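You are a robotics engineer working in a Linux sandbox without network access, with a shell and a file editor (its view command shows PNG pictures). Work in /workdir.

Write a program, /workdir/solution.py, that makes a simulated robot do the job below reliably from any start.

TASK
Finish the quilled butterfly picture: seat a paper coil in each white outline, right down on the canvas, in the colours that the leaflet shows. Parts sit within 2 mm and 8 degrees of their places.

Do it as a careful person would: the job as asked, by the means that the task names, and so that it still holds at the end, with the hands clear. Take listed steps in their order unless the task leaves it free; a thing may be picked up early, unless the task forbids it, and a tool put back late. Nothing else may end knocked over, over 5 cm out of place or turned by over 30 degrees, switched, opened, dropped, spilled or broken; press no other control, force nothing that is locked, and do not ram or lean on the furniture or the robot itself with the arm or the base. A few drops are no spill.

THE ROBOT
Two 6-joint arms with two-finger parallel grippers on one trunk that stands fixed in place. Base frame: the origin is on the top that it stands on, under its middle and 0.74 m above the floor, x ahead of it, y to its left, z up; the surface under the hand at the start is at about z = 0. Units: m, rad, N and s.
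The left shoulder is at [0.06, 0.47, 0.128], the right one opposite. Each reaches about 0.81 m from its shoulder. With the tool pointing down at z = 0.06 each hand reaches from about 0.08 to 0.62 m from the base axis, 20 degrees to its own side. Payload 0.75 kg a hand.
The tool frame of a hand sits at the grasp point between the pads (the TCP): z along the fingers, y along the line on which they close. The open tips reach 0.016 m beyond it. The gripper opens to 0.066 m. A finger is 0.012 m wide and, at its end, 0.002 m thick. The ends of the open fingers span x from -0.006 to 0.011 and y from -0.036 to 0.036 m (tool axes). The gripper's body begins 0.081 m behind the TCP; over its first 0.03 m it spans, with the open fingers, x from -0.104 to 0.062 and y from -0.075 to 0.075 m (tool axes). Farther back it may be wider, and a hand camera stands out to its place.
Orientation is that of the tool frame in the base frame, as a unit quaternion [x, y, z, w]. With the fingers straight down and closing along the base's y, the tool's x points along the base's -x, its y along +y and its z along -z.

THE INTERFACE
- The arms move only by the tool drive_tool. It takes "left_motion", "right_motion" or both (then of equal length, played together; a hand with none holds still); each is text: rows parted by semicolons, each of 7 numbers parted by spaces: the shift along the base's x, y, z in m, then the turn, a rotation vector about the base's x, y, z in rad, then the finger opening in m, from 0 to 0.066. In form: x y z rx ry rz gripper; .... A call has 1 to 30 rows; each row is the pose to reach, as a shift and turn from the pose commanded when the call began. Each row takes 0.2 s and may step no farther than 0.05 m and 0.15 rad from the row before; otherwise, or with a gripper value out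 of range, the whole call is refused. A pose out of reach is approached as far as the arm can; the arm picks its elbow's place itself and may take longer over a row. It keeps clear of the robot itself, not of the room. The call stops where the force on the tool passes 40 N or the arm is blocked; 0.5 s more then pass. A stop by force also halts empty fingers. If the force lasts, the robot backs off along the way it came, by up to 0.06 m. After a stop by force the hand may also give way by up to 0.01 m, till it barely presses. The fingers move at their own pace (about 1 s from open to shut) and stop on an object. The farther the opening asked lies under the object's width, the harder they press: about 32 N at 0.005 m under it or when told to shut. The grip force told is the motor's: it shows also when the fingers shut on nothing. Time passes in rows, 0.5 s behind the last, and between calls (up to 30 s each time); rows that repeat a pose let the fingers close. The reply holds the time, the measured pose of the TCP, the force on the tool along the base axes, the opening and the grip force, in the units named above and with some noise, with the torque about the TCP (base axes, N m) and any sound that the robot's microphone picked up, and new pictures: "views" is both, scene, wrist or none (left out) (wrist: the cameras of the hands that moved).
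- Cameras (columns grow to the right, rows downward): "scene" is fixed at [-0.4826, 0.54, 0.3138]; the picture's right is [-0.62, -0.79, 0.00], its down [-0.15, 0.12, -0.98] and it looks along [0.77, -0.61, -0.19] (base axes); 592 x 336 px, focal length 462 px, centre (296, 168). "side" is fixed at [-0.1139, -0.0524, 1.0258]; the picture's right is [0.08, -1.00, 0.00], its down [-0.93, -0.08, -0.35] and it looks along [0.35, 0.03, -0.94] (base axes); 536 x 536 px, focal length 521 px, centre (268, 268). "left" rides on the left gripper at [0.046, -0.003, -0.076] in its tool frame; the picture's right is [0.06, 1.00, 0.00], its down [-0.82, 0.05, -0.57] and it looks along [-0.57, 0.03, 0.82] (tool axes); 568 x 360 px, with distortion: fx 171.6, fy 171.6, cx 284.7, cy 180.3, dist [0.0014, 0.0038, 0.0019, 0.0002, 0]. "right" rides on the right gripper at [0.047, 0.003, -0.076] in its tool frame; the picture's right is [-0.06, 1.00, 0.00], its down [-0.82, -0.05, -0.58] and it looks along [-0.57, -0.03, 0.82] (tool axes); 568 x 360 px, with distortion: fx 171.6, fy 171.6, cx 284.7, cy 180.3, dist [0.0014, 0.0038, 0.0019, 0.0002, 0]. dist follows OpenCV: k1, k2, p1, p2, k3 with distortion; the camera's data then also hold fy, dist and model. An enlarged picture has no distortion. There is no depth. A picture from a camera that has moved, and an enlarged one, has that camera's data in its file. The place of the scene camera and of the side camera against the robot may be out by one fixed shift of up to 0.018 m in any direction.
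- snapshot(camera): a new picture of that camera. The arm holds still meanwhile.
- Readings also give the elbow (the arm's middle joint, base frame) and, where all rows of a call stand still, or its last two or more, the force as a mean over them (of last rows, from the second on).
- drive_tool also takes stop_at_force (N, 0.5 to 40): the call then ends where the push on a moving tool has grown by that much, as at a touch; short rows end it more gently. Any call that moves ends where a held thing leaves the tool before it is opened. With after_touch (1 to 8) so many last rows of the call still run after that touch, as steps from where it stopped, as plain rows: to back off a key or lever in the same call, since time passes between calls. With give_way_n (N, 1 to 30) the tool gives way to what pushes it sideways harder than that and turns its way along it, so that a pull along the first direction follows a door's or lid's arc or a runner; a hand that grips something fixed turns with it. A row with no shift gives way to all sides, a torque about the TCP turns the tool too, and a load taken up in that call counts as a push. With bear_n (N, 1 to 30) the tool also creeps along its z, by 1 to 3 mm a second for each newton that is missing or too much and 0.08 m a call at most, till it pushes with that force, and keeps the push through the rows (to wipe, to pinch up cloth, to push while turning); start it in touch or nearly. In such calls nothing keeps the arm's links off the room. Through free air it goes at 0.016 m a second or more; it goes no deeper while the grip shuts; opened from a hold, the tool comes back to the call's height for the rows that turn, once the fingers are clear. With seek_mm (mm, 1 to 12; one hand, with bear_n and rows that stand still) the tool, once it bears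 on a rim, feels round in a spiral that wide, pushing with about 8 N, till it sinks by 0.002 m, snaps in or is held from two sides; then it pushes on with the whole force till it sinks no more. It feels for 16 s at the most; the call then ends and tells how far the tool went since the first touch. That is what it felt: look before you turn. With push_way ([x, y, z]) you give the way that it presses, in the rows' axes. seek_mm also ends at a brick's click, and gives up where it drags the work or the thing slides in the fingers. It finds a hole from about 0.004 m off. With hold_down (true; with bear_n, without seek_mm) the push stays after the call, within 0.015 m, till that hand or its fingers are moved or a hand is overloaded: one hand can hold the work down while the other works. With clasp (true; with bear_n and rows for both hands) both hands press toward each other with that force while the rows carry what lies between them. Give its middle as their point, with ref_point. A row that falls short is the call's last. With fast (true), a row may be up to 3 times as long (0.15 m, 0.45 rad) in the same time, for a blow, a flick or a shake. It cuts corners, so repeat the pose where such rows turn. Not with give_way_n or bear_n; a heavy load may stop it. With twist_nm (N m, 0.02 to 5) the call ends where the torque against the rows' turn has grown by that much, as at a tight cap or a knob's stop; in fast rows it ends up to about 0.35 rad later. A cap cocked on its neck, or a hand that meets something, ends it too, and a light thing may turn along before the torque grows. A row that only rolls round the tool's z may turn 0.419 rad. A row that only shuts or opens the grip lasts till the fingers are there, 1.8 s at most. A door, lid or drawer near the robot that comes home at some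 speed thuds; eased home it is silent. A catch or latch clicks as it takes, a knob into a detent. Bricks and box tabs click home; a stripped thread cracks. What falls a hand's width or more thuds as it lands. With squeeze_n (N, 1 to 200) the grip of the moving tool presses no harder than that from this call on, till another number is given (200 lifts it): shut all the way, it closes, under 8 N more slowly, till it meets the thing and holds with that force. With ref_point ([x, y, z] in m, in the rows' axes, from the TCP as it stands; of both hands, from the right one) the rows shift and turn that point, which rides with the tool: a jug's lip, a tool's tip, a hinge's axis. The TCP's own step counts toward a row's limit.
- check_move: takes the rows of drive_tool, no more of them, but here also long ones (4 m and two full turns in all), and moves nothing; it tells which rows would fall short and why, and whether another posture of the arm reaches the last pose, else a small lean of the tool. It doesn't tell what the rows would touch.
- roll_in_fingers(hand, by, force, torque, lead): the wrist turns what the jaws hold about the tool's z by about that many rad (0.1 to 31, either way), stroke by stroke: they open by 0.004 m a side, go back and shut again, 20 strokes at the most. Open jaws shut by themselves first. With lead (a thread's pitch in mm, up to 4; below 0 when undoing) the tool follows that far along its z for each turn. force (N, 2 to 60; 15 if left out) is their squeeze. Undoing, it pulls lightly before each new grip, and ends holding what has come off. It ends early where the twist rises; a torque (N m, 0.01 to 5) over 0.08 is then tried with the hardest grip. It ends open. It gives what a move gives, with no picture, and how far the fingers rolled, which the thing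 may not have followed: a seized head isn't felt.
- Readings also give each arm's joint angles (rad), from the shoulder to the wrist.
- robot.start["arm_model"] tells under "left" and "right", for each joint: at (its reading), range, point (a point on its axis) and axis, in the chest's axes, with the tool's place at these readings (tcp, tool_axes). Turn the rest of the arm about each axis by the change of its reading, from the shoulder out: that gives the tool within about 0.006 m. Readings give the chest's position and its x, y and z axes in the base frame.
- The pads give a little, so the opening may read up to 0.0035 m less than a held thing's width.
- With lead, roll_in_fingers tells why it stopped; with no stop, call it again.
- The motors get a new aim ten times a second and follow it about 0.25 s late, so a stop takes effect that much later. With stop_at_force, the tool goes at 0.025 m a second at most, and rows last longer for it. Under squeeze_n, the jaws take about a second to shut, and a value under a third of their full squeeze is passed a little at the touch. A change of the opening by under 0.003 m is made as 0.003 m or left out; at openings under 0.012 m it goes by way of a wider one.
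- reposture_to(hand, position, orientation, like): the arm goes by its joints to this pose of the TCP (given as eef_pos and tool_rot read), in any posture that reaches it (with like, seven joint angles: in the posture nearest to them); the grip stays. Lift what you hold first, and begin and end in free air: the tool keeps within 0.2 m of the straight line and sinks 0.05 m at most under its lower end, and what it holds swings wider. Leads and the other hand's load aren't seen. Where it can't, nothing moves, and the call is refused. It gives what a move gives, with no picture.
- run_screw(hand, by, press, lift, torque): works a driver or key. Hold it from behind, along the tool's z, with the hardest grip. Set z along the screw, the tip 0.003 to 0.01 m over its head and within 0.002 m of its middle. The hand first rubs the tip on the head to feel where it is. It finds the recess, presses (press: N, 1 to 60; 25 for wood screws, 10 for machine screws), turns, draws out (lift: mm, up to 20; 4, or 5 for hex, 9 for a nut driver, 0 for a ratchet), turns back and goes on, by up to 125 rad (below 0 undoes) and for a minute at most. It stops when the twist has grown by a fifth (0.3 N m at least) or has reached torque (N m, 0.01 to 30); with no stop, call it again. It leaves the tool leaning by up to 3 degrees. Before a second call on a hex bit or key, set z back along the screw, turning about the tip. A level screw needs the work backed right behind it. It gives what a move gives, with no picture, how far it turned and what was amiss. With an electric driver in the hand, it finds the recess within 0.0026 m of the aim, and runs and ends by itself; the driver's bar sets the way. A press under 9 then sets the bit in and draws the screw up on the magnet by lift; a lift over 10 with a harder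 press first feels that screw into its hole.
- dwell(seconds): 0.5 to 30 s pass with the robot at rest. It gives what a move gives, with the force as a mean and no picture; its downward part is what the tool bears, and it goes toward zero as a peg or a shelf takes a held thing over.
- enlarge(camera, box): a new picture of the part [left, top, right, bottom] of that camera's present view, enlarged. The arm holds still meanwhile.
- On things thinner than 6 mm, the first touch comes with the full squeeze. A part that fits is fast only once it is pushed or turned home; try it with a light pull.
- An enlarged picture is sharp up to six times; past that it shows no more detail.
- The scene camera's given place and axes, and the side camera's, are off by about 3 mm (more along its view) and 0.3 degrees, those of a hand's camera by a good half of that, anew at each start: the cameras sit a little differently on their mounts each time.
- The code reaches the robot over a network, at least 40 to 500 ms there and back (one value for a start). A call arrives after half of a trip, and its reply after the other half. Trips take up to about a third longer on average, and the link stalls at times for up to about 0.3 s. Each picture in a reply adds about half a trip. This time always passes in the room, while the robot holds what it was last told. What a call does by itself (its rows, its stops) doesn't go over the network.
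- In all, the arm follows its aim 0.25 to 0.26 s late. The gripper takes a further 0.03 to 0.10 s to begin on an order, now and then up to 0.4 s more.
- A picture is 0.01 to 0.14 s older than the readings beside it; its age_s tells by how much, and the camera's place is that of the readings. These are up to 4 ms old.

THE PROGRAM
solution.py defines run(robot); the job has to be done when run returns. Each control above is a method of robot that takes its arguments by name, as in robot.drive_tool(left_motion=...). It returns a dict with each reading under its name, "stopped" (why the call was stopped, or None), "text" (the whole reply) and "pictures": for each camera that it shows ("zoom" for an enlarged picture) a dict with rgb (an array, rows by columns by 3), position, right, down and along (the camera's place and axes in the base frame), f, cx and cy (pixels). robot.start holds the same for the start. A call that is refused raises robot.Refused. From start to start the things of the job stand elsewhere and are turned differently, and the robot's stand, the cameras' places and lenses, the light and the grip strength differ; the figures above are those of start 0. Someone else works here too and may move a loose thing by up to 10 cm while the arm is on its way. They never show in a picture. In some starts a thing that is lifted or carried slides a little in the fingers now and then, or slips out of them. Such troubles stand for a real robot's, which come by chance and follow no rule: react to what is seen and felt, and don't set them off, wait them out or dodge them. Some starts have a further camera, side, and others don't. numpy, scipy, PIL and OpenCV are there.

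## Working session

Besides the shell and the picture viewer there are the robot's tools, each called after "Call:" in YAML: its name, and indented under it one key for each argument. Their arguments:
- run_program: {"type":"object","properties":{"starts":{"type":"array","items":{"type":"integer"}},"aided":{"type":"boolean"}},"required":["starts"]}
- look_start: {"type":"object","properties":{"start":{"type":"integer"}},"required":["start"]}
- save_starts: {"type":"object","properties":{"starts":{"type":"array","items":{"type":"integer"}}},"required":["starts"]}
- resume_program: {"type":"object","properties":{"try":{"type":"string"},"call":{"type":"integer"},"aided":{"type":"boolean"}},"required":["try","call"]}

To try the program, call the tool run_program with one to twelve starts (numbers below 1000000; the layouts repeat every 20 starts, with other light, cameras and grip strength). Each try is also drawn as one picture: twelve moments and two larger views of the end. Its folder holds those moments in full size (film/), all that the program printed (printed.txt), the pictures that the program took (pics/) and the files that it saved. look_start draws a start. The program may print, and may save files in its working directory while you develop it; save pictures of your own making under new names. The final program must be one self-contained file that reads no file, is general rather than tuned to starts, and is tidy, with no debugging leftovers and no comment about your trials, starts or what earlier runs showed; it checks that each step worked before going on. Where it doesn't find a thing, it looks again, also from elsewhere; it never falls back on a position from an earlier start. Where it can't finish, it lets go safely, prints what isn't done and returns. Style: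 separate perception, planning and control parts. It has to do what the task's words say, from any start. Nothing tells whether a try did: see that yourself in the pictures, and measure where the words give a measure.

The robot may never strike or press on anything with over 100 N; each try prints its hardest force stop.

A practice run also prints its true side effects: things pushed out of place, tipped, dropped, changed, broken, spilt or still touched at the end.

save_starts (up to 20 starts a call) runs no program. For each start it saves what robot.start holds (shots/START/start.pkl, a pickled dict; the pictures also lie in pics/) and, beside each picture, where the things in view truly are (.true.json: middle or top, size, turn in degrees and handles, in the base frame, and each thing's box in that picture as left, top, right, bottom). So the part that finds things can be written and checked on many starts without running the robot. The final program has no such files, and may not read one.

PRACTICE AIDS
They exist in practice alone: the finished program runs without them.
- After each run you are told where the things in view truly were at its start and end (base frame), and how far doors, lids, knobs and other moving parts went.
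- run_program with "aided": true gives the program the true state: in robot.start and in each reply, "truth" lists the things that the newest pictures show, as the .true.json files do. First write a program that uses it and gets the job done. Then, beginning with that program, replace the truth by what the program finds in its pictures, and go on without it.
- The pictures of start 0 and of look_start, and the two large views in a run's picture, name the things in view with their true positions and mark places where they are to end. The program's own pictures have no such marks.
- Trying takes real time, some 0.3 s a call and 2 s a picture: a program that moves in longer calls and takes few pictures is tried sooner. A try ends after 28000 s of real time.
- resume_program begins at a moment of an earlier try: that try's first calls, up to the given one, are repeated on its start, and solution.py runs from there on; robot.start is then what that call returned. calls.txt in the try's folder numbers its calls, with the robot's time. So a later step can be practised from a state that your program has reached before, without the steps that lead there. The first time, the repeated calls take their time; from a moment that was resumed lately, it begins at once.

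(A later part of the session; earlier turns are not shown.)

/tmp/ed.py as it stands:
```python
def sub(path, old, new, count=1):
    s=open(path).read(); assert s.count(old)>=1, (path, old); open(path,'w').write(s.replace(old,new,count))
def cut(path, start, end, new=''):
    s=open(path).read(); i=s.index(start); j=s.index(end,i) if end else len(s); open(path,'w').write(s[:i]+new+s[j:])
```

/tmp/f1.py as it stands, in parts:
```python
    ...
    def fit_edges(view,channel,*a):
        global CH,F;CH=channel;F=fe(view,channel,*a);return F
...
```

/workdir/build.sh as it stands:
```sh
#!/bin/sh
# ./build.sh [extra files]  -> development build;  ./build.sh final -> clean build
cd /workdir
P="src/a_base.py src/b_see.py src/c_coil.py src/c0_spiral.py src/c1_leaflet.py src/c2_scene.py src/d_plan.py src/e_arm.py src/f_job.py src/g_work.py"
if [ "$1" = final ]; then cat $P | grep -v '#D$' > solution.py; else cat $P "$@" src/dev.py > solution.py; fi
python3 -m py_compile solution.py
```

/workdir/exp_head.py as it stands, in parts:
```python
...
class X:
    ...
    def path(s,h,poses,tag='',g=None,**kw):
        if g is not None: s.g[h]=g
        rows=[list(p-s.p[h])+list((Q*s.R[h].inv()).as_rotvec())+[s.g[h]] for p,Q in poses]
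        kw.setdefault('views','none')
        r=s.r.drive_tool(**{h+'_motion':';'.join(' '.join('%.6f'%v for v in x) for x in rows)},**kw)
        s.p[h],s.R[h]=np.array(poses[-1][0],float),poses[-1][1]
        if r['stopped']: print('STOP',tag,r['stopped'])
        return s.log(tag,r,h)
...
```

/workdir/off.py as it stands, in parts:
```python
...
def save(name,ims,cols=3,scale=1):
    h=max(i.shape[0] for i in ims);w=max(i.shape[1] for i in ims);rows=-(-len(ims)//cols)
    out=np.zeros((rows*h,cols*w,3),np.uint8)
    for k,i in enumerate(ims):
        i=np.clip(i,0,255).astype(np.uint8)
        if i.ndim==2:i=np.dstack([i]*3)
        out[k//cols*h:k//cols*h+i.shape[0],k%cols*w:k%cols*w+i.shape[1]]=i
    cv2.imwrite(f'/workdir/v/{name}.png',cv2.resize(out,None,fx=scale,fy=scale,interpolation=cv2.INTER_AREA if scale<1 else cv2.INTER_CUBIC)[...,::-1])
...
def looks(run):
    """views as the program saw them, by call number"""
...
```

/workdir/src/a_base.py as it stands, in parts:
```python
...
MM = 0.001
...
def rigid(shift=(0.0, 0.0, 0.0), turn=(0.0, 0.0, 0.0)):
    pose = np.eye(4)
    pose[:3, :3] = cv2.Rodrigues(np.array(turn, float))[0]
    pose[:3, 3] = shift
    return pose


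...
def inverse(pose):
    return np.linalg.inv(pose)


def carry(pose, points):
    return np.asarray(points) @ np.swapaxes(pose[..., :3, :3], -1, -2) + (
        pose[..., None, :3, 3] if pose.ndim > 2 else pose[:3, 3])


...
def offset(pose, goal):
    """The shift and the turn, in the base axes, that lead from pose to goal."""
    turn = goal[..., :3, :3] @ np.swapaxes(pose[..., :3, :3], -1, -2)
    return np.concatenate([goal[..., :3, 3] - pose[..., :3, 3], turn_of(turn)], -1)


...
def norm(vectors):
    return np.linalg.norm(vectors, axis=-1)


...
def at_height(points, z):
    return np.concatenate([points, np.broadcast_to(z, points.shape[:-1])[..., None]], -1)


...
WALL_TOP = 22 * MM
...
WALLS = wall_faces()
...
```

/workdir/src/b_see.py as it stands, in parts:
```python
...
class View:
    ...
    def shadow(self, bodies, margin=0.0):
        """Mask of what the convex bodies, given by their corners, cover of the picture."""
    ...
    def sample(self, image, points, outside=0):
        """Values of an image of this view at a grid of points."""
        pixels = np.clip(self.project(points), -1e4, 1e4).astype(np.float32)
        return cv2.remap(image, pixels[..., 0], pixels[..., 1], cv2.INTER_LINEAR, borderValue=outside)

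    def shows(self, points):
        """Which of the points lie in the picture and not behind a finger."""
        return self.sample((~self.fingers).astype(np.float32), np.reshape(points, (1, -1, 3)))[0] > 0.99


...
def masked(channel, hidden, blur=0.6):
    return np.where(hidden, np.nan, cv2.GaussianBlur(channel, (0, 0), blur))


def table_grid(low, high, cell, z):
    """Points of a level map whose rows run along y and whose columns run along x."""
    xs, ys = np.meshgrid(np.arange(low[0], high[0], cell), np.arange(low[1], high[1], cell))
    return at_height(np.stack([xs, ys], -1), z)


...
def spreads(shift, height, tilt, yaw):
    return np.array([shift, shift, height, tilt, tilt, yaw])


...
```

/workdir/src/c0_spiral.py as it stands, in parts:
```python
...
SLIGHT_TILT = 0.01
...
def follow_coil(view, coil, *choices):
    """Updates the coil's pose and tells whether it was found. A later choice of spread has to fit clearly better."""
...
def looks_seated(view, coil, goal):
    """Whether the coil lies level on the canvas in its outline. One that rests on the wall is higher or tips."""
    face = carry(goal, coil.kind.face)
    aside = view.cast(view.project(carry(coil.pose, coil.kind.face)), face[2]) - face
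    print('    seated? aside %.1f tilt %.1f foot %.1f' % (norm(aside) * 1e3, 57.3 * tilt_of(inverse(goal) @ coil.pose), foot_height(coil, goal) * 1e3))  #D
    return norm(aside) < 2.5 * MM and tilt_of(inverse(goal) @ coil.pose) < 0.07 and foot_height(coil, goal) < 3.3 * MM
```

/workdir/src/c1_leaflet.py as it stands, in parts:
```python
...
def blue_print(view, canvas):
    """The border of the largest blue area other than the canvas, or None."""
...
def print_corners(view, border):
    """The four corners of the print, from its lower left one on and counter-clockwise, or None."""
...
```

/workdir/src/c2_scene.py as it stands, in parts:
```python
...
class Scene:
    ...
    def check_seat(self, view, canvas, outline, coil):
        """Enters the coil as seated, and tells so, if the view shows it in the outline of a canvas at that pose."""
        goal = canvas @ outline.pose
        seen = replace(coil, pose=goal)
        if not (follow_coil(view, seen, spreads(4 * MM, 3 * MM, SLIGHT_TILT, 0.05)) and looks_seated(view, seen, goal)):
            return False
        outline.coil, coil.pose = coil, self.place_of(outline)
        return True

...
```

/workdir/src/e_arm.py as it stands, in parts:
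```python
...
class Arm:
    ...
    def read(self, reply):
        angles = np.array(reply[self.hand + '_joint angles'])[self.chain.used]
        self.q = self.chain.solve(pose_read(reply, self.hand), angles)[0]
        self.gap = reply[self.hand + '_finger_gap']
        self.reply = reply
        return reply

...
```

View /workdir/v/a.png

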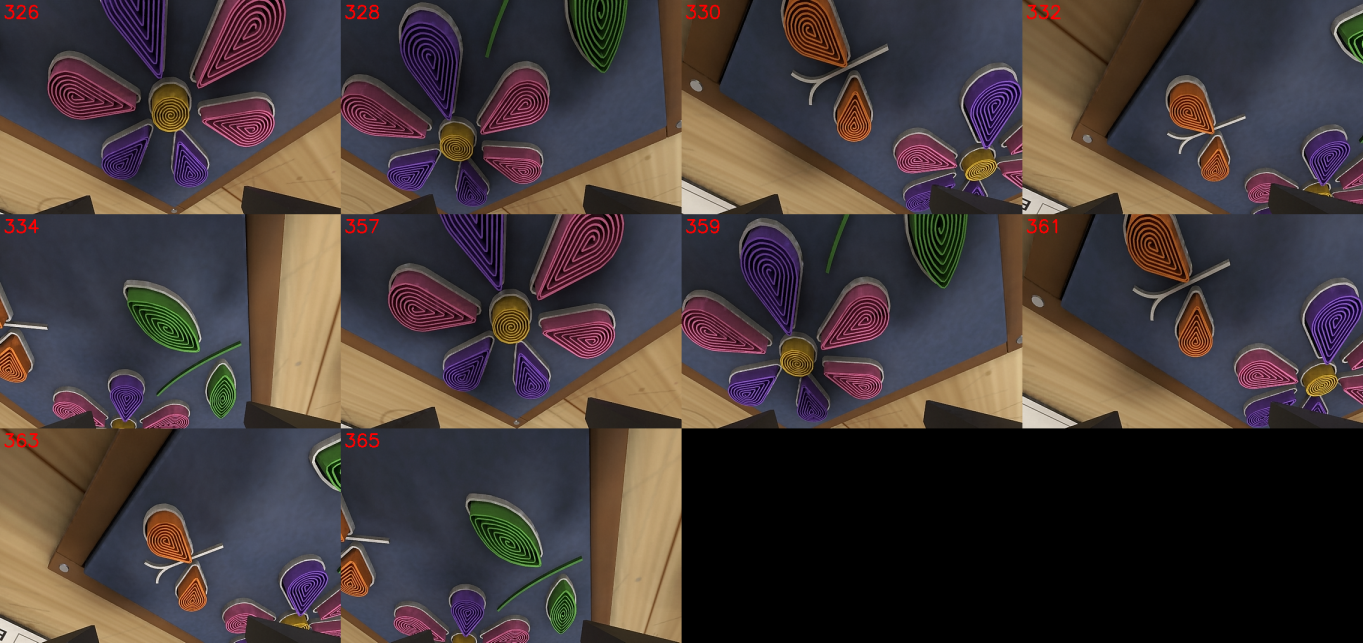

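```bash
cd /workdir && cat > /tmp/cv.py <<'E'
exec(open('/workdir/off.py').read())
import builtins
tot=0
for run in sorted(os.path.basename(p) for p in glob.glob('runs/034_*')+glob.glob('runs/033_*')):
    L,cal,V=looks(run);n=0
    for e in L[1:]:
        if 'kw' in e: n+=1
        if e['tag']=='canvas' and n in V:
            tot+=1
            if e['pose'] is None:
                v=V[n];out=[]
                for sp,se in ((1.5,2.5),(3,4),(3,6)):
                    channel = masked(v.rgb.min(2), v.fingers | v.shadow(e['bodies'], 0.8 * MM))
                    walls = carry(e['before'], at_height(WALLS.points, WALL_TOP));sh=v.shows(walls);pv=walls[sh].mean(0)
                    f=fit_edges(v,channel,WALLS,e['before'],pv,spreads(sp*MM,1*MM,.004,.004),se*MM,10.,.3*MM)
                    out.append('%d/%d %s'%(f.matched,f.visible,np.round((offset(e['before']@inverse(f.pose)@rigid(pv),rigid(pv))*U)[[0,1,2,5]],1)))
                print(run,n,v.width,' | '.join(out))
print(tot)
E
python3 /tmp/cv.py
```

```text
033_start1 590 0.12 0/0 [0. 0. 0. 0.] | 0/0 [0. 0. 0. 0.] | 0/0 [0. 0. 0. 0.]
033_start1 592 0.12 0/0 [0. 0. 0. 0.] | 2/2 [ 1.  -0.7  0.   0. ] | 1/1 [ 1.  -0.7  0.   0. ]
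033_start1 598 0.14 0/29 [0. 0. 0. 0.] | 0/29 [0. 0. 0. 0.] | 0/29 [0. 0. 0. 0.]
033_start2 273 0.12 11/11 [0.5 0.6 0.2 0. ] | 10/10 [0.5 0.6 0.1 0. ] | 11/11 [0.5 0.6 0.1 0. ]
033_start2 379 0.12 2/2 [-0.9  0.   0.1 -0. ] | 2/2 [-0.9  0.1  0.  -0. ] | 2/2 [-0.9  0.1  0.  -0. ]
033_start2 413 0.2 10/10 [ 0.6  0.4  0.5 -0. ] | 10/10 [ 0.6  0.4  0.5 -0. ] | 12/12 [0.6 0.5 0.5 0. ]
033_start28 489 0.2 11/11 [-0.6 -0.5  0.3  0. ] | 12/12 [-0.8 -0.6  0.2  0. ] | 11/11 [-0.8 -0.6  0.2  0. ]
033_start38 273 0.12 6/6 [-0.1  0.  -0.  -0. ] | 6/6 [-0.1  0.  -0.   0. ] | 6/6 [-0.1  0.  -0.   0. ]
033_start39 572 0.14 2/2 [-0.1  0.2  0.1  0. ] | 2/2 [0.  0.4 0.1 0. ] | 2/2 [-0.   0.4  0.1  0. ]
034_start44 213 0.14 3/3 [ 0.1 -0.1 -0.  -0. ] | 3/3 [ 0.1 -0.1 -0.   0. ] | 3/3 [ 0.1 -0.1 -0.   0. ]
034_start44 260 0.12 10/10 [-0.  -0.1 -0.1 -0. ] | 9/9 [-0.  -0.1  0.   0. ] | 10/10 [-0.  -0.1 -0.1 -0. ]
034_start46 203 0.12 11/11 [ 0.4  0.6  0.1 -0. ] | 11/11 [ 0.4  0.6  0.1 -0. ] | 11/11 [ 0.4  0.6  0.1 -0. ]
034_start46 324 0.2 3/3 [0.8 0.5 0.1 0. ] | 4/4 [0.8 0.5 0.1 0. ] | 3/3 [ 0.8  0.5 -0.   0. ]
034_start47 286 0.14 3/3 [ 0.1 -0.1 -0.   0. ] | 3/3 [ 0.1 -0.1 -0.   0. ] | 3/3 [ 0.1 -0.1 -0.   0. ]
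034_start47 330 0.2 10/10 [ 0.5  2.   0.2 -0. ] | 10/10 [ 0.5  2.1  0.1 -0. ] | 10/143 [-0.3 -2.6 -1.7  0.2]
034_start47 332 0.2 4/119 [-0.6 -0.6 -1.2 -0.1] | 18/18 [1.2 2.2 0.2 0. ] | 18/18 [1.2 2.2 0.2 0. ]
034_start47 361 0.2 10/136 [-0.3 -1.9 -2.5  0.1] | 6/138 [-1.1 -4.2 -1.6 -0.1] | 4/138 [-1.3 -7.  -2.   0.1]
034_start47 363 0.2 3/136 [-1.5 -1.7 -0.9 -0.1] | 28/28 [ 1.5  1.8  0.5 -0.1] | 28/28 [ 1.5  1.8  0.5 -0.1]
034_start47 395 0.2 3/38 [-0.3 -0.5  1.1 -0.1] | 26/26 [1.2 1.7 0.2 0. ] | 26/26 [1.2 1.7 0.2 0. ]
034_start49 264 0.12 0/0 [ 0. -0.  0. -0.] | 0/0 [ 0. -0.  0. -0.] | 0/0 [ 0. -0.  0. -0.]
034_start49 266 0.12 8/8 [0.6 1.2 0.2 0. ] | 8/8 [0.7 1.3 0.1 0. ] | 8/8 [0.7 1.3 0.1 0. ]
034_start49 372 0.2 7/7 [-1.  -1.1  0.   0. ] | 6/6 [-1.1 -1.2 -0.   0. ] | 6/6 [-1.1 -1.2 -0.   0. ]
034_start51 294 0.14 1/1 [ 0.1 -0.3 -0.  -0. ] | 1/1 [ 0.1 -0.3 -0.  -0. ] | 1/1 [ 0.1 -0.3 -0.  -0. ]
034_start51 341 0.2 9/9 [0.4 1.2 0.4 0.1] | 9/9 [0.4 1.5 0.4 0. ] | 9/9 [0.4 1.5 0.4 0. ]
034_start53 274 0.12 6/6 [-0.1  0.7  0.4 -0. ] | 6/6 [-0.1  0.7  0.3 -0. ] | 6/6 [-0.1  0.7  0.3 -0. ]
614
```

```bash
cd /workdir && cat > /tmp/e2.py <<'E'
exec(open('/tmp/ed.py').read())
sub('src/c0_spiral.py',"return norm(aside) < 2.5 * MM and","return norm(aside) < 4.5 * MM and")
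sub('src/c2_scene.py',"follow_coil(view, seen, spreads(4 * MM, 3 * MM, SLIGHT_TILT, 0.05))","follow_coil(view, seen, spreads(5 * MM, 3 * MM, SLIGHT_TILT, 0.05))")
E
python3 /tmp/e2.py; cat > /tmp/col.py <<'E'
# leaflet print (rectified) next to the canvas at the end (rectified), for the eye
exec(open('/workdir/off.py').read())
ims=[]
for run in sys.argv[1:]:
    L,cal,V=looks(run)
    lv=[v for v in V.values() if v.width==0.9][-1];c=print_corners(lv,blue_print(lv,lv.canvas))
    H=cv2.getPerspectiveTransform(c,np.float32([(0,200),(240,200),(240,0),(0,0)]))
    a=cv2.warpPerspective(lv.picture['rgb'],H,(240,200))
    v=V[max(V)];g=carry(v.canvas,table_grid((-.12,-.1),(.12,.1),.001,.03))
    b=v.sample(np.ascontiguousarray(v.picture['rgb']),g)[::-1][:200,:240]
    im=np.hstack([a,b,np.zeros((200,10,3),np.uint8)]).copy();cv2.putText(im,run[4:],(160,190),0,.5,(255,255,0),1);ims.append(im)
save('col',ims,3)
E
python3 /tmp/col.py $(ls runs | grep ^034); grep -h 'seated?' runs/03[34]_*/trace.txt | awk '{a=$3;t=$5;f=$7; if(t<4&&f<3.3){n++; if(a>2.5)print "aside>2.5",$0; if(f>1.3||t>1.8)print "high",$0} else print "fail",$0} END{print n}'
```

```text
aside>2.5     seated? aside 3.0 tilt 0.2 foot 0.1
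aside>2.5     seated? aside 3.3 tilt 0.2 foot 0.4
372
```

View /workdir/v/col.png

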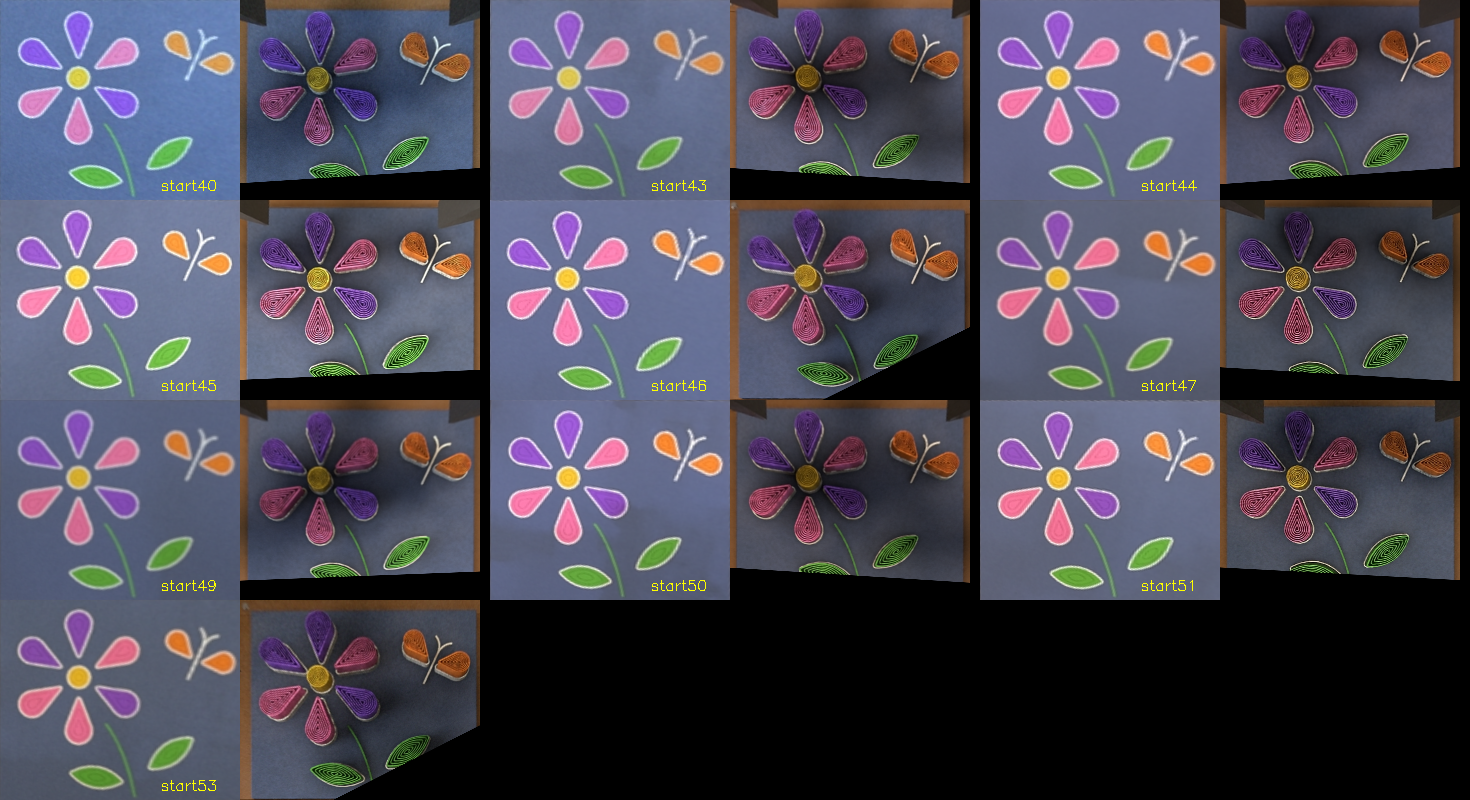

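```bash
cd /workdir && ./build.sh
```

```text
(no output)
```

Call:
run_program:
  starts: [41,42,48,52,54,55,56,57,58,59]

```text
start 41: the program ran to its end; ended at 569 s after 340 calls; force stops 0; side effects: none; picture: runs/035_start41/film.png
truly, at the start (base frame, m): round coil middle [0.26, 0.214, 0.008], turned -163.0 degrees; petal coil middle [0.43, 0.324, 0.008], turned 156.0 degrees; petal coil middle [0.271, 0.338, 0.008], turned 109.0 degrees; petal coil middle [0.107, -0.221, 0.008], turned 42.0 degrees; petal coil middle [0.152, 0.255, 0.008], turned -93.0 degrees; petal coil middle [0.228, -0.362, 0.008], turned 21.0 degrees; petal coil middle [0.376, 0.204, 0.008], turned -134.0 degrees; leaf coil middle [0.245, -0.239, 0.008], turned -147.0 degrees; leaf coil middle [0.288, -0.362, 0.008], turned 85.0 degrees; wing coil middle [0.328, -0.207, 0.008], turned -174.0 degrees; wing coil middle [0.013, -0.241, 0.008], turned 10.0 degrees; leaflet middle [0.543, -0.092, 0.133], turned -87.0 degrees; outlined canvas middle [0.23, -0.03, 0.011], turned -90.0 degrees
truly, at the end (base frame, m): round coil middle [0.251, 0.011, 0.025], turned 106.0 degrees; petal coil middle [0.21, 0.011, 0.025], turned 180.0 degrees; petal coil middle [0.272, 0.048, 0.025], turned 60.0 degrees; petal coil middle [0.293, 0.012, 0.025], turned 0.0 degrees; petal coil middle [0.272, -0.025, 0.025], turned -60.0 degrees; petal coil middle [0.231, 0.048, 0.025], turned 120.0 degrees; petal coil middle [0.23, -0.025, 0.025], turned -120.0 degrees; leaf coil middle [0.178, -0.077, 0.025], turned 125.0 degrees; leaf coil middle [0.154, -0.005, 0.025], turned 80.0 degrees; wing coil middle [0.282, -0.087, 0.025], turned 40.0 degrees; wing coil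 middle [0.265, -0.123, 0.025], turned -90.0 degrees; varnish tub middle [0.63, -0.49, 0.04], turned -90.0 degrees; ribbon reel middle [0.575, -0.59, 0.011], turned -90.0 degrees; quilling class sign middle [0.63, 0.42, 0.036], turned -74.0 degrees; dye tub middle [0.585, 0.605, 0.027], turned -60.0 degrees; dye tub middle [0.625, 0.55, 0.027], turned -100.0 degrees
# | 47 r0 -1.4 | 67 p6 0.3 | 87 p3 2.8 -0.4 | 115 p1 -0.7 | 134 l9 -0.2 | 154 w7 -0.2 | 176 p4 2.1 -0.1 | 203 p5 -0.0 | 224 p2 -0.8 | 244 l> | 261 l10 c c 1.9 c c -0.0 c | 289 w> | 307 w8 -0.7 | 327 || 340 calls

start 42: the program ran to its end; ended at 408 s after 303 calls; force stops 0; side effects: none; picture: runs/035_start42/film.png
truly, at the start (base frame, m): round coil middle [0.201, 0.142, 0.008], turned -11.0 degrees; petal coil middle [0.42, 0.323, 0.008], turned 89.0 degrees; petal coil middle [0.401, 0.211, 0.008], turned 77.0 degrees; petal coil middle [0.158, -0.15, 0.008], turned 67.0 degrees; petal coil middle [0.357, 0.339, 0.008], turned -91.0 degrees; petal coil middle [0.37, -0.294, 0.008], turned -94.0 degrees; petal coil middle [0.357, 0.149, 0.008], turned 180.0 degrees; leaf coil middle [0.453, -0.223, 0.008], turned 29.0 degrees; leaf coil middle [0.354, -0.383, 0.008], turned -20.0 degrees; wing coil middle [0.248, -0.206, 0.008], turned -176.0 degrees; wing coil middle [0.279, -0.403, 0.008], turned -64.0 degrees; outlined canvas middle [0.33, -0.03, 0.011], turned -90.0 degrees; leaflet middle [0.651, -0.027, 0.133], turned -83.0 degrees
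truly, at the end (base frame, m): round coil middle [0.352, 0.012, 0.025], turned -101.0 degrees; petal coil middle [0.309, 0.012, 0.025], turned -179.0 degrees; petal coil middle [0.331, -0.023, 0.025], turned -120.0 degrees; petal coil middle [0.394, 0.013, 0.025], turned 0.0 degrees; petal coil middle [0.331, 0.049, 0.025], turned 120.0 degrees; petal coil middle [0.373, -0.023, 0.025], turned -59.0 degrees; petal coil middle [0.373, 0.049, 0.025], turned 60.0 degrees; leaf coil middle [0.255, -0.005, 0.025], turned 80.0 degrees; leaf coil middle [0.278, -0.076, 0.025], turned 125.0 degrees; wing coil middle [0.383, -0.086, 0.025], turned 40.0 degrees; wing coil middle [0.367, -0.122, 0.025], turned -90.0 degrees; outlined canvas middle [0.33, -0.03, 0.011], turned -90.0 degrees
# | 49 r0 -1.4 | 69 p4 0.0 | 90 p5 0.2 | 109 p3 -0.4 | 129 l9 -0.6 | 152 l10 -0.7 | 171 p1 0.4 | 190 w7 6.0 0.4 | 218 w8 c 0.4 | 237 p6 LOST s | 242 p6 0.1 | 262 p2 1.8 -0.6 | 290 || 303 calls

start 48: the program ran to its end; ended at 395 s after 295 calls; force stops 0; side effects: none; picture: runs/035_start48/film.png
truly, at the start (base frame, m): round coil middle [0.366, 0.119, 0.008], turned 112.0 degrees; petal coil middle [0.541, 0.17, 0.008], turned 34.0 degrees; petal coil middle [0.302, 0.112, 0.008], turned 60.0 degrees; petal coil middle [0.211, -0.257, 0.008], turned -8.0 degrees; petal coil middle [0.294, 0.186, 0.008], turned 133.0 degrees; petal coil middle [0.342, -0.519, 0.008], turned 39.0 degrees; petal coil middle [0.521, 0.064, 0.008], turned -91.0 degrees; leaf coil middle [0.497, -0.195, 0.008], turned 2.0 degrees; leaf coil middle [0.49, -0.303, 0.008], turned 141.0 degrees; wing coil middle [0.393, -0.332, 0.008], turned 114.0 degrees; wing coil middle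 [0.28, -0.334, 0.008], turned -20.0 degrees; outlined canvas middle [0.33, -0.08, 0.011], turned -90.0 degrees; leaflet middle [0.67, -0.102, 0.133], turned -93.0 degrees
truly, at the end (base frame, m): round coil middle [0.352, -0.037, 0.025], turned 113.0 degrees; petal coil middle [0.331, -0.001, 0.025], turned 120.0 degrees; petal coil middle [0.373, -0.001, 0.025], turned 60.0 degrees; petal coil middle [0.395, -0.037, 0.025], turned 0.0 degrees; petal coil middle [0.31, -0.038, 0.025], turned -180.0 degrees; petal coil middle [0.373, -0.074, 0.025], turned -60.0 degrees; petal coil middle [0.331, -0.075, 0.025], turned -119.0 degrees; leaf coil middle [0.278, -0.126, 0.025], turned -55.0 degrees; leaf coil middle [0.255, -0.055, 0.025], turned 80.0 degrees; wing coil middle [0.367, -0.172, 0.025], turned -90.0 degrees; wing coil middle [0.383, -0.136, 0.025], turned 40.0 degrees; outlined canvas middle [0.33, -0.08, 0.011], turned -90.0 degrees
# | 47 r0 -0.5 | 67 l9 -0.1 | 88 l10 -0.4 | 107 w7 -0.3 | 126 w8 0.2 | 146 p1 0.5 | 169 p2 1.4 | 188 p3 5.9 -0.6 | 217 p5 0.3 | 236 p4 r 0.4 | 262 p6 0.1 | 282 c || 295 calls

start 52: the program ran to its end; ended at 446 s after 311 calls; force stops 0; side effects: none; picture: runs/035_start52/film.png
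truly, at the start (base frame, m): round coil middle [0.285, 0.228, 0.008], turned 153.0 degrees; petal coil middle [0.359, 0.287, 0.008], turned 142.0 degrees; petal coil middle [0.308, 0.361, 0.008], turned -84.0 degrees; petal coil middle [0.059, -0.073, 0.008], turned 124.0 degrees; petal coil middle [0.246, 0.284, 0.008], turned 33.0 degrees; petal coil middle [0.194, -0.355, 0.008], turned -41.0 degrees; petal coil middle [0.344, 0.203, 0.008], turned -92.0 degrees; leaf coil middle [0.351, -0.283, 0.008], turned -7.0 degrees; leaf coil middle [0.406, -0.368, 0.008], turned -172.0 degrees; wing coil middle [0.232, -0.254, 0.008], turned 74.0 degrees; wing coil middle [0.175, -0.222, 0.008], turned -17.0 degrees; outlined canvas middle [0.28, 0.02, 0.011], turned -90.0 degrees; leaflet middle [0.565, 0.051, 0.133], turned -83.0 degrees
truly, at the end (base frame, m): round coil middle [0.302, 0.063, 0.025], turned 62.0 degrees; petal coil middle [0.281, 0.099, 0.025], turned 120.0 degrees; petal coil middle [0.323, 0.098, 0.025], turned 59.0 degrees; petal coil middle [0.281, 0.026, 0.025], turned -120.0 degrees; petal coil middle [0.26, 0.062, 0.025], turned -179.0 degrees; petal coil middle [0.323, 0.027, 0.025], turned -60.0 degrees; petal coil middle [0.344, 0.062, 0.025], turned 0.0 degrees; leaf coil middle [0.206, 0.046, 0.025], turned -100.0 degrees; leaf coil middle [0.228, -0.027, 0.025], turned 125.0 degrees; wing coil middle [0.333, -0.036, 0.025], turned 40.0 degrees; wing coil middle [0.316, -0.073, 0.025], turned -90.0 degrees; ribbon reel middle [0.625, -0.54, 0.011], turned -90.0 degrees; ribbon reel middle [0.61, -0.61, 0.011], turned -90.0 degrees; varnish tub middle [0.68, -0.44, 0.04], turned -90.0 degrees; quilling class sign middle [0.68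, 0.47, 0.036], turned -74.0 degrees; outlined canvas middle [0.28, 0.02, 0.011], turned -90.0 degrees
# | 51 r0 -1.0 | 71 p4 0.3 | 90 p2 -0.1 | 112 p5 -0.8 | 132 p3 -0.2 | 153 l9 -0.3 | 174 w7 0.0 | 194 w8 -0.3 c | 214 l10 LOST s | 219 l10 0.4 | 240 p1 -0.7 | 259 p> | 276 p6 -0.1 | 296 || 311 calls

start 54: the program ran to its end; ended at 420 s after 318 calls; force stops 0; side effects: none; picture: runs/035_start54/film.png
truly, at the start (base frame, m): round coil middle [0.228, 0.205, 0.008], turned 93.0 degrees; petal coil middle [0.372, 0.381, 0.008], turned -46.0 degrees; petal coil middle [0.206, 0.4, 0.008], turned -6.0 degrees; petal coil middle [0.128, -0.179, 0.008], turned 157.0 degrees; petal coil middle [0.007, 0.23, 0.008], turned -38.0 degrees; petal coil middle [0.254, -0.207, 0.008], turned -57.0 degrees; petal coil middle [0.285, 0.264, 0.008], turned -21.0 degrees; leaf coil middle [0.36, -0.241, 0.008], turned -84.0 degrees; leaf coil middle [0.517, -0.276, 0.008], turned 176.0 degrees; wing coil middle [0.343, -0.161, 0.008], turned 77.0 degrees; wing coil middle [0.089, -0.244, 0.008], turned 113.0 degrees; outlined canvas middle [0.28, 0.02, 0.011], turned -90.0 degrees; leaflet middle [0.562, 0.036, 0.133], turned -87.0 degrees
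truly, at the end (base frame, m): round coil middle [0.302, 0.063, 0.025], turned 15.0 degrees; petal coil middle [0.26, 0.062, 0.025], turned -180.0 degrees; petal coil middle [0.344, 0.062, 0.025], turned 0.0 degrees; petal coil middle [0.281, 0.026, 0.025], turned -120.0 degrees; petal coil middle [0.281, 0.099, 0.025], turned 120.0 degrees; petal coil middle [0.323, 0.026, 0.025], turned -60.0 degrees; petal coil middle [0.323, 0.098, 0.025], turned 60.0 degrees; leaf coil middle [0.228, -0.026, 0.025], turned 125.0 degrees; leaf coil middle [0.205, 0.045, 0.025], turned 80.0 degrees; wing coil middle [0.332, -0.036, 0.025], turned 40.0 degrees; wing coil middle [0.316, -0.072, 0.025], turned -90.0 degrees; ribbon reel middle [0.625, -0.54, 0.011], turned -90.0 degrees; ribbon reel middle [0.61, -0.61, 0.011], turned -90.0 degrees; varnish tub middle [0.68, -0.44, 0.04], turned -90.0 degrees; quilling class sign middle [0.68, 0.47, 0.036], turned -74.0 degrees; outlined canvas middle [0.28, 0.021, 0.011], turned -90.0 degrees
# | 49 r0 -0.5 | 69 p5 0.3 | 91 p2 -0.7 | 110 p3 0.3 | 129 l9 -0.8 | 150 w7 -0.3 | 170 p1 2.4 -0.3 | 197 l10 -0.2 | 216 p6 2.3 0.3 | 244 w8 c 0.2 | 265 p> | 284 p4 -0.2 | 305 || 318 calls

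start 55: the program ran to its end; ended at 511 s after 324 calls; force stops 0; side effects: none; picture: runs/035_start55/film.png
truly, at the start (base frame, m): round coil middle [0.262, 0.132, 0.008], turned 88.0 degrees; petal coil middle [0.359, 0.216, 0.008], turned 16.0 degrees; petal coil middle [0.24, 0.261, 0.008], turned -176.0 degrees; petal coil middle [0.115, -0.171, 0.008], turned -72.0 degrees; petal coil middle [0.115, 0.143, 0.008], turned -91.0 degrees; petal coil middle [0.241, -0.365, 0.008], turned 23.0 degrees; petal coil middle [0.387, 0.136, 0.008], turned 11.0 degrees; leaf coil middle [0.443, -0.248, 0.008], turned 38.0 degrees; leaf coil middle [0.465, -0.357, 0.008], turned -57.0 degrees; wing coil middle [0.214, -0.268, 0.008], turned 172.0 degrees; wing coil middle [0.023, -0.249, 0.008], turned 105.0 degrees; outlined canvas middle [0.28, -0.08, 0.011], turned -90.0 degrees; leaflet middle [0.627, -0.107, 0.133], turned -85.0 degrees; dye tub middle [0.71, 0.22, 0.027], turned -105.0 degrees; quilling class sign middle [0.68, 0.37, 0.036], turned -74.0 degrees
truly, at the end (base frame, m): round coil middle [0.303, -0.038, 0.025], turned -46.0 degrees; petal coil middle [0.282, -0.001, 0.025], turned 120.0 degrees; petal coil middle [0.344, -0.038, 0.025], turned 0.0 degrees; petal coil middle [0.281, -0.075, 0.025], turned -119.0 degrees; petal coil middle [0.323, -0.075, 0.025], turned -60.0 degrees; petal coil middle [0.261, -0.037, 0.025], turned 180.0 degrees; petal coil middle [0.324, -0.002, 0.025], turned 60.0 degrees; leaf coil middle [0.229, -0.127, 0.025], turned -55.0 degrees; leaf coil middle [0.206, -0.055, 0.025], turned -100.0 degrees; wing coil middle [0.333, -0.136, 0.025], turned 40.0 degrees; wing coil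 middle [0.317, -0.172, 0.025], turned -90.0 degrees; outlined canvas middle [0.28, -0.08, 0.011], turned -90.0 degrees; dye tub middle [0.635, 0.555, 0.027], turned -60.0 degrees; quilling class sign middle [0.68, 0.37, 0.036], turned -74.0 degrees; dye tub middle [0.675, 0.5, 0.027], turned -100.0 degrees
# | 49 r0 -0.8 | 70 p4 -0.0 | 89 p3 -0.2 | 108 l9 -0.7 | 129 l10 LOST s | 135 w7 -0.3 | 156 p5 -0.4 | 176 l10 -0.7 | 195 p6 -0.7 | 214 p2 4.5 5.2 0.2 | 251 p> | 270 p1 -0.1 | 291 w8 c c 0.0 c | 311 || 324 calls

start 56: the program ran to its end; ended at 444 s after 296 calls; force stops 0; side effects: none; picture: runs/035_start56/film.png
truly, at the start (base frame, m): round coil middle [0.224, 0.214, 0.008], turned -126.0 degrees; petal coil middle [0.418, 0.276, 0.008], turned -149.0 degrees; petal coil middle [0.352, 0.322, 0.008], turned -97.0 degrees; petal coil middle [0.043, -0.097, 0.008], turned 29.0 degrees; petal coil middle [0.269, 0.281, 0.008], turned 82.0 degrees; petal coil middle [0.198, -0.254, 0.008], turned 21.0 degrees; petal coil middle [0.341, 0.203, 0.008], turned 20.0 degrees; leaf coil middle [0.325, -0.148, 0.008], turned -100.0 degrees; leaf coil middle [0.415, -0.24, 0.008], turned -154.0 degrees; wing coil middle [0.329, -0.243, 0.008], turned -44.0 degrees; wing coil middle [0.064, -0.177, 0.008], turned -168.0 degrees; outlined canvas middle [0.28, 0.02, 0.011], turned -90.0 degrees; leaflet middle [0.575, -0.058, 0.133], turned -85.0 degrees
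truly, at the end (base frame, m): round coil middle [0.302, 0.062, 0.025], turned 139.0 degrees; petal coil middle [0.261, 0.062, 0.025], turned -180.0 degrees; petal coil middle [0.344, 0.063, 0.025], turned 0.0 degrees; petal coil middle [0.281, 0.026, 0.025], turned -119.0 degrees; petal coil middle [0.281, 0.099, 0.025], turned 120.0 degrees; petal coil middle [0.322, 0.026, 0.025], turned -60.0 degrees; petal coil middle [0.324, 0.098, 0.025], turned 60.0 degrees; leaf coil middle [0.205, 0.045, 0.025], turned -100.0 degrees; leaf coil middle [0.228, -0.026, 0.025], turned 125.0 degrees; wing coil middle [0.333, -0.036, 0.025], turned 40.0 degrees; wing coil middle [0.316, -0.073, 0.025], turned -90.0 degrees; ribbon reel middle [0.625, -0.54, 0.011], turned -90.0 degrees; ribbon reel middle [0.61, -0.61, 0.011], turned -90.0 degrees; varnish tub middle [0.68, -0.44, 0.04], turned -90.0 degrees; quilling class sign middle [0.68, 0.47, 0.036], turned -74.0 degrees
# | 49 r0 -1.2 | 69 p5 0.3 | 89 p2 0.0 | 110 p4 0.4 | 129 p3 -1.2 | 148 l9 -0.5 | 169 l10 -0.4 | 189 w7 -0.7 | 209 p1 -0.1 | 229 w8 0.5 | 248 p> | 266 p6 -0.0 | 285 c c || 296 calls

start 57: the program ran to its end; ended at 400 s after 281 calls; force stops 0; side effects: none; picture: runs/035_start57/film.png
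truly, at the start (base frame, m): round coil middle [0.324, 0.232, 0.008], turned 120.0 degrees; petal coil middle [0.408, 0.16, 0.008], turned 7.0 degrees; petal coil middle [0.235, 0.173, 0.008], turned 126.0 degrees; petal coil middle [0.206, -0.248, 0.008], turned -71.0 degrees; petal coil middle [0.186, 0.247, 0.008], turned 72.0 degrees; petal coil middle [0.209, -0.332, 0.008], turned 88.0 degrees; petal coil middle [0.514, 0.206, 0.008], turned -86.0 degrees; leaf coil middle [0.398, -0.207, 0.008], turned -11.0 degrees; leaf coil middle [0.4, -0.295, 0.008], turned -34.0 degrees; wing coil middle [0.328, -0.218, 0.008], turned 34.0 degrees; wing coil middle [0.125, -0.21, 0.008], turned 149.0 degrees; outlined canvas middle [0.28, -0.03, 0.011], turned -90.0 degrees; leaflet middle [0.633, -0.082, 0.133], turned -90.0 degrees
truly, at the end (base frame, m): round coil middle [0.301, 0.013, 0.025], turned 32.0 degrees; petal coil middle [0.28, 0.048, 0.025], turned 120.0 degrees; petal coil middle [0.322, 0.049, 0.025], turned 60.0 degrees; petal coil middle [0.281, -0.024, 0.025], turned -120.0 degrees; petal coil middle [0.26, 0.012, 0.025], turned -180.0 degrees; petal coil middle [0.323, -0.023, 0.025], turned -60.0 degrees; petal coil middle [0.343, 0.012, 0.025], turned 0.0 degrees; leaf coil middle [0.228, -0.077, 0.025], turned 125.0 degrees; leaf coil middle [0.204, -0.005, 0.025], turned -100.0 degrees; wing coil middle [0.333, -0.086, 0.025], turned 40.0 degrees; wing coil middle [0.316, -0.122, 0.025], turned -90.0 degrees; ribbon reel middle [0.625, -0.59, 0.011], turned -90.0 degrees; quilling class sign middle [0.68, 0.42, 0.036], turned -74.0 degrees; dye tub middle [0.635, 0.605, 0.027], turned -60.0 degrees; varnish tub middle [0.68, -0.49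, 0.04], turned -90.0 degrees; outlined canvas middle [0.28, -0.03, 0.011], turned -90.0 degrees
# | 47 r0 -1.2 | 67 p4 0.1 | 86 p2 0.2 | 108 p3 0.2 | 128 p5 -0.1 | 147 l9 -0.5 | 169 l10 -0.8 | 189 w7 -0.5 | 208 p1 -0.0 | 229 p6 0.3 | 248 w8 -0.5 | 268 c || 281 calls

start 58: the program ran to its end; ended at 427 s after 324 calls; force stops 0; side effects: none; picture: runs/035_start58/film.png
truly, at the start (base frame, m): round coil middle [0.42, 0.268, 0.008], turned -118.0 degrees; petal coil middle [0.578, 0.295, 0.008], turned -54.0 degrees; petal coil middle [0.429, 0.33, 0.008], turned 31.0 degrees; petal coil middle [0.138, -0.024, 0.008], turned -111.0 degrees; petal coil middle [0.262, 0.277, 0.008], turned -170.0 degrees; petal coil middle [0.155, -0.304, 0.008], turned -140.0 degrees; petal coil middle [0.465, 0.202, 0.008], turned -100.0 degrees; leaf coil middle [0.426, -0.132, 0.008], turned -102.0 degrees; leaf coil middle [0.523, -0.28, 0.008], turned -139.0 degrees; wing coil middle [0.252, -0.122, 0.008], turned -146.0 degrees; wing coil middle [0.326, -0.236, 0.008], turned -22.0 degrees; outlined canvas middle [0.33, 0.07, 0.011], turned -90.0 degrees; leaflet middle [0.639, 0.025, 0.133], turned -77.0 degrees; dye tub middle [0.76, 0.37, 0.027], turned -105.0 degrees; quilling class sign middle [0.73, 0.52, 0.036], turned -74.0 degrees
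truly, at the end (base frame, m): round coil middle [0.352, 0.111, 0.025], turned 152.0 degrees; petal coil middle [0.332, 0.148, 0.025], turned 120.0 degrees; petal coil middle [0.395, 0.111, 0.025], turned 0.0 degrees; petal coil middle [0.332, 0.074, 0.025], turned -120.0 degrees; petal coil middle [0.374, 0.075, 0.025], turned -60.0 degrees; petal coil middle [0.31, 0.111, 0.025], turned -179.0 degrees; petal coil middle [0.374, 0.147, 0.025], turned 60.0 degrees; leaf coil middle [0.279, 0.023, 0.025], turned 125.0 degrees; leaf coil middle [0.256, 0.094, 0.025], turned -100.0 degrees; wing coil middle [0.367, -0.023, 0.025], turned -90.0 degrees; wing coil middle [0.384, 0.013, 0.025], turned 40.0 degrees; outlined canvas middle [0.331, 0.07, 0.011], turned -90.0 degrees
# | 49 r0 -0.5 | 69 p2 0.2 | 88 p1 -0.1 | 107 l9 -0.3 | 129 w8 0.3 | 148 w7 0.5 | 167 l10 r 2.8 0.8 | 199 p4 -0.4 | 221 p6 2.9 -0.1 | 249 p> | 252 p3 0.2 | 272 p> | 290 p5 0.7 | 311 || 324 calls

start 59: the program ran to its end; ended at 505 s after 340 calls; force stops 0; side effects: none; picture: runs/035_start59/film.png
truly, at the start (base frame, m): round coil middle [0.182, 0.151, 0.008], turned 102.0 degrees; petal coil middle [0.343, 0.345, 0.008], turned -54.0 degrees; petal coil middle [0.154, 0.25, 0.008], turned -95.0 degrees; petal coil middle [0.049, -0.148, 0.008], turned -37.0 degrees; petal coil middle [0.316, 0.275, 0.008], turned -60.0 degrees; petal coil middle [0.251, -0.316, 0.008], turned 108.0 degrees; petal coil middle [0.4, 0.069, 0.008], turned -23.0 degrees; leaf coil middle [0.352, -0.262, 0.008], turned 60.0 degrees; leaf coil middle [0.497, -0.264, 0.008], turned 33.0 degrees; wing coil middle [0.289, -0.239, 0.008], turned -23.0 degrees; wing coil middle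 [0.07, -0.3, 0.008], turned 103.0 degrees; outlined canvas middle [0.23, -0.03, 0.011], turned -90.0 degrees; leaflet middle [0.567, -0.005, 0.133], turned -89.0 degrees; dye tub middle [0.66, 0.27, 0.027], turned -105.0 degrees
truly, at the end (base frame, m): round coil middle [0.252, 0.012, 0.025], turned 13.0 degrees; petal coil middle [0.273, -0.025, 0.025], turned -60.0 degrees; petal coil middle [0.273, 0.047, 0.025], turned 60.0 degrees; petal coil middle [0.231, -0.025, 0.025], turned -119.0 degrees; petal coil middle [0.21, 0.011, 0.025], turned -180.0 degrees; petal coil middle [0.231, 0.049, 0.025], turned 120.0 degrees; petal coil middle [0.294, 0.011, 0.025], turned 0.0 degrees; leaf coil middle [0.178, -0.077, 0.025], turned -55.0 degrees; leaf coil middle [0.155, -0.006, 0.025], turned -100.0 degrees; wing coil middle [0.266, -0.123, 0.025], turned -90.0 degrees; wing coil middle [0.283, -0.087, 0.025], turned 40.0 degrees; ribbon reel middle [0.575, -0.59, 0.011], turned -90.0 degrees; varnish tub middle [0.63, -0.49, 0.04], turned -90.0 degrees; quilling class sign middle [0.63, 0.42, 0.036], turned -74.0 degrees; dye tub middle [0.585, 0.605, 0.027], turned -60.0 degrees; dye tub middle [0.625, 0.55, 0.027], turned -100.0 degrees
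# | 49 r0 -1.2 | 69 p1 0.1 | 88 p5 0.1 | 108 p3 -0.2 | 130 l9 -0.3 | 152 p4 3.3 0.0 | 179 w8 -0.3 | 199 p2 0.1 | 220 p6 -0.4 | 242 l> | 262 l10 c c -0.2 | 287 w> | 305 w7 -0.4 | 325 c || 340 calls
```

```bash
cd /workdir && python3 /tmp/col.py $(ls runs | grep ^035); cat runs/035_start59/printed.txt | cut -c1-200 | head -5
```

```text
# | 49 r0 -1.2 | 69 p1 0.1 | 88 p5 0.1 | 108 p3 -0.2 | 130 l9 -0.3 | 152 p4 3.3 0.0 | 179 w8 -0.3 | 199 p2 0.1 | 220 p6 -0.4 | 242 l> | 262 l10 c c -0.2 | 287 w> | 305 w7 -0.4 | 325 c || 340 calls
```

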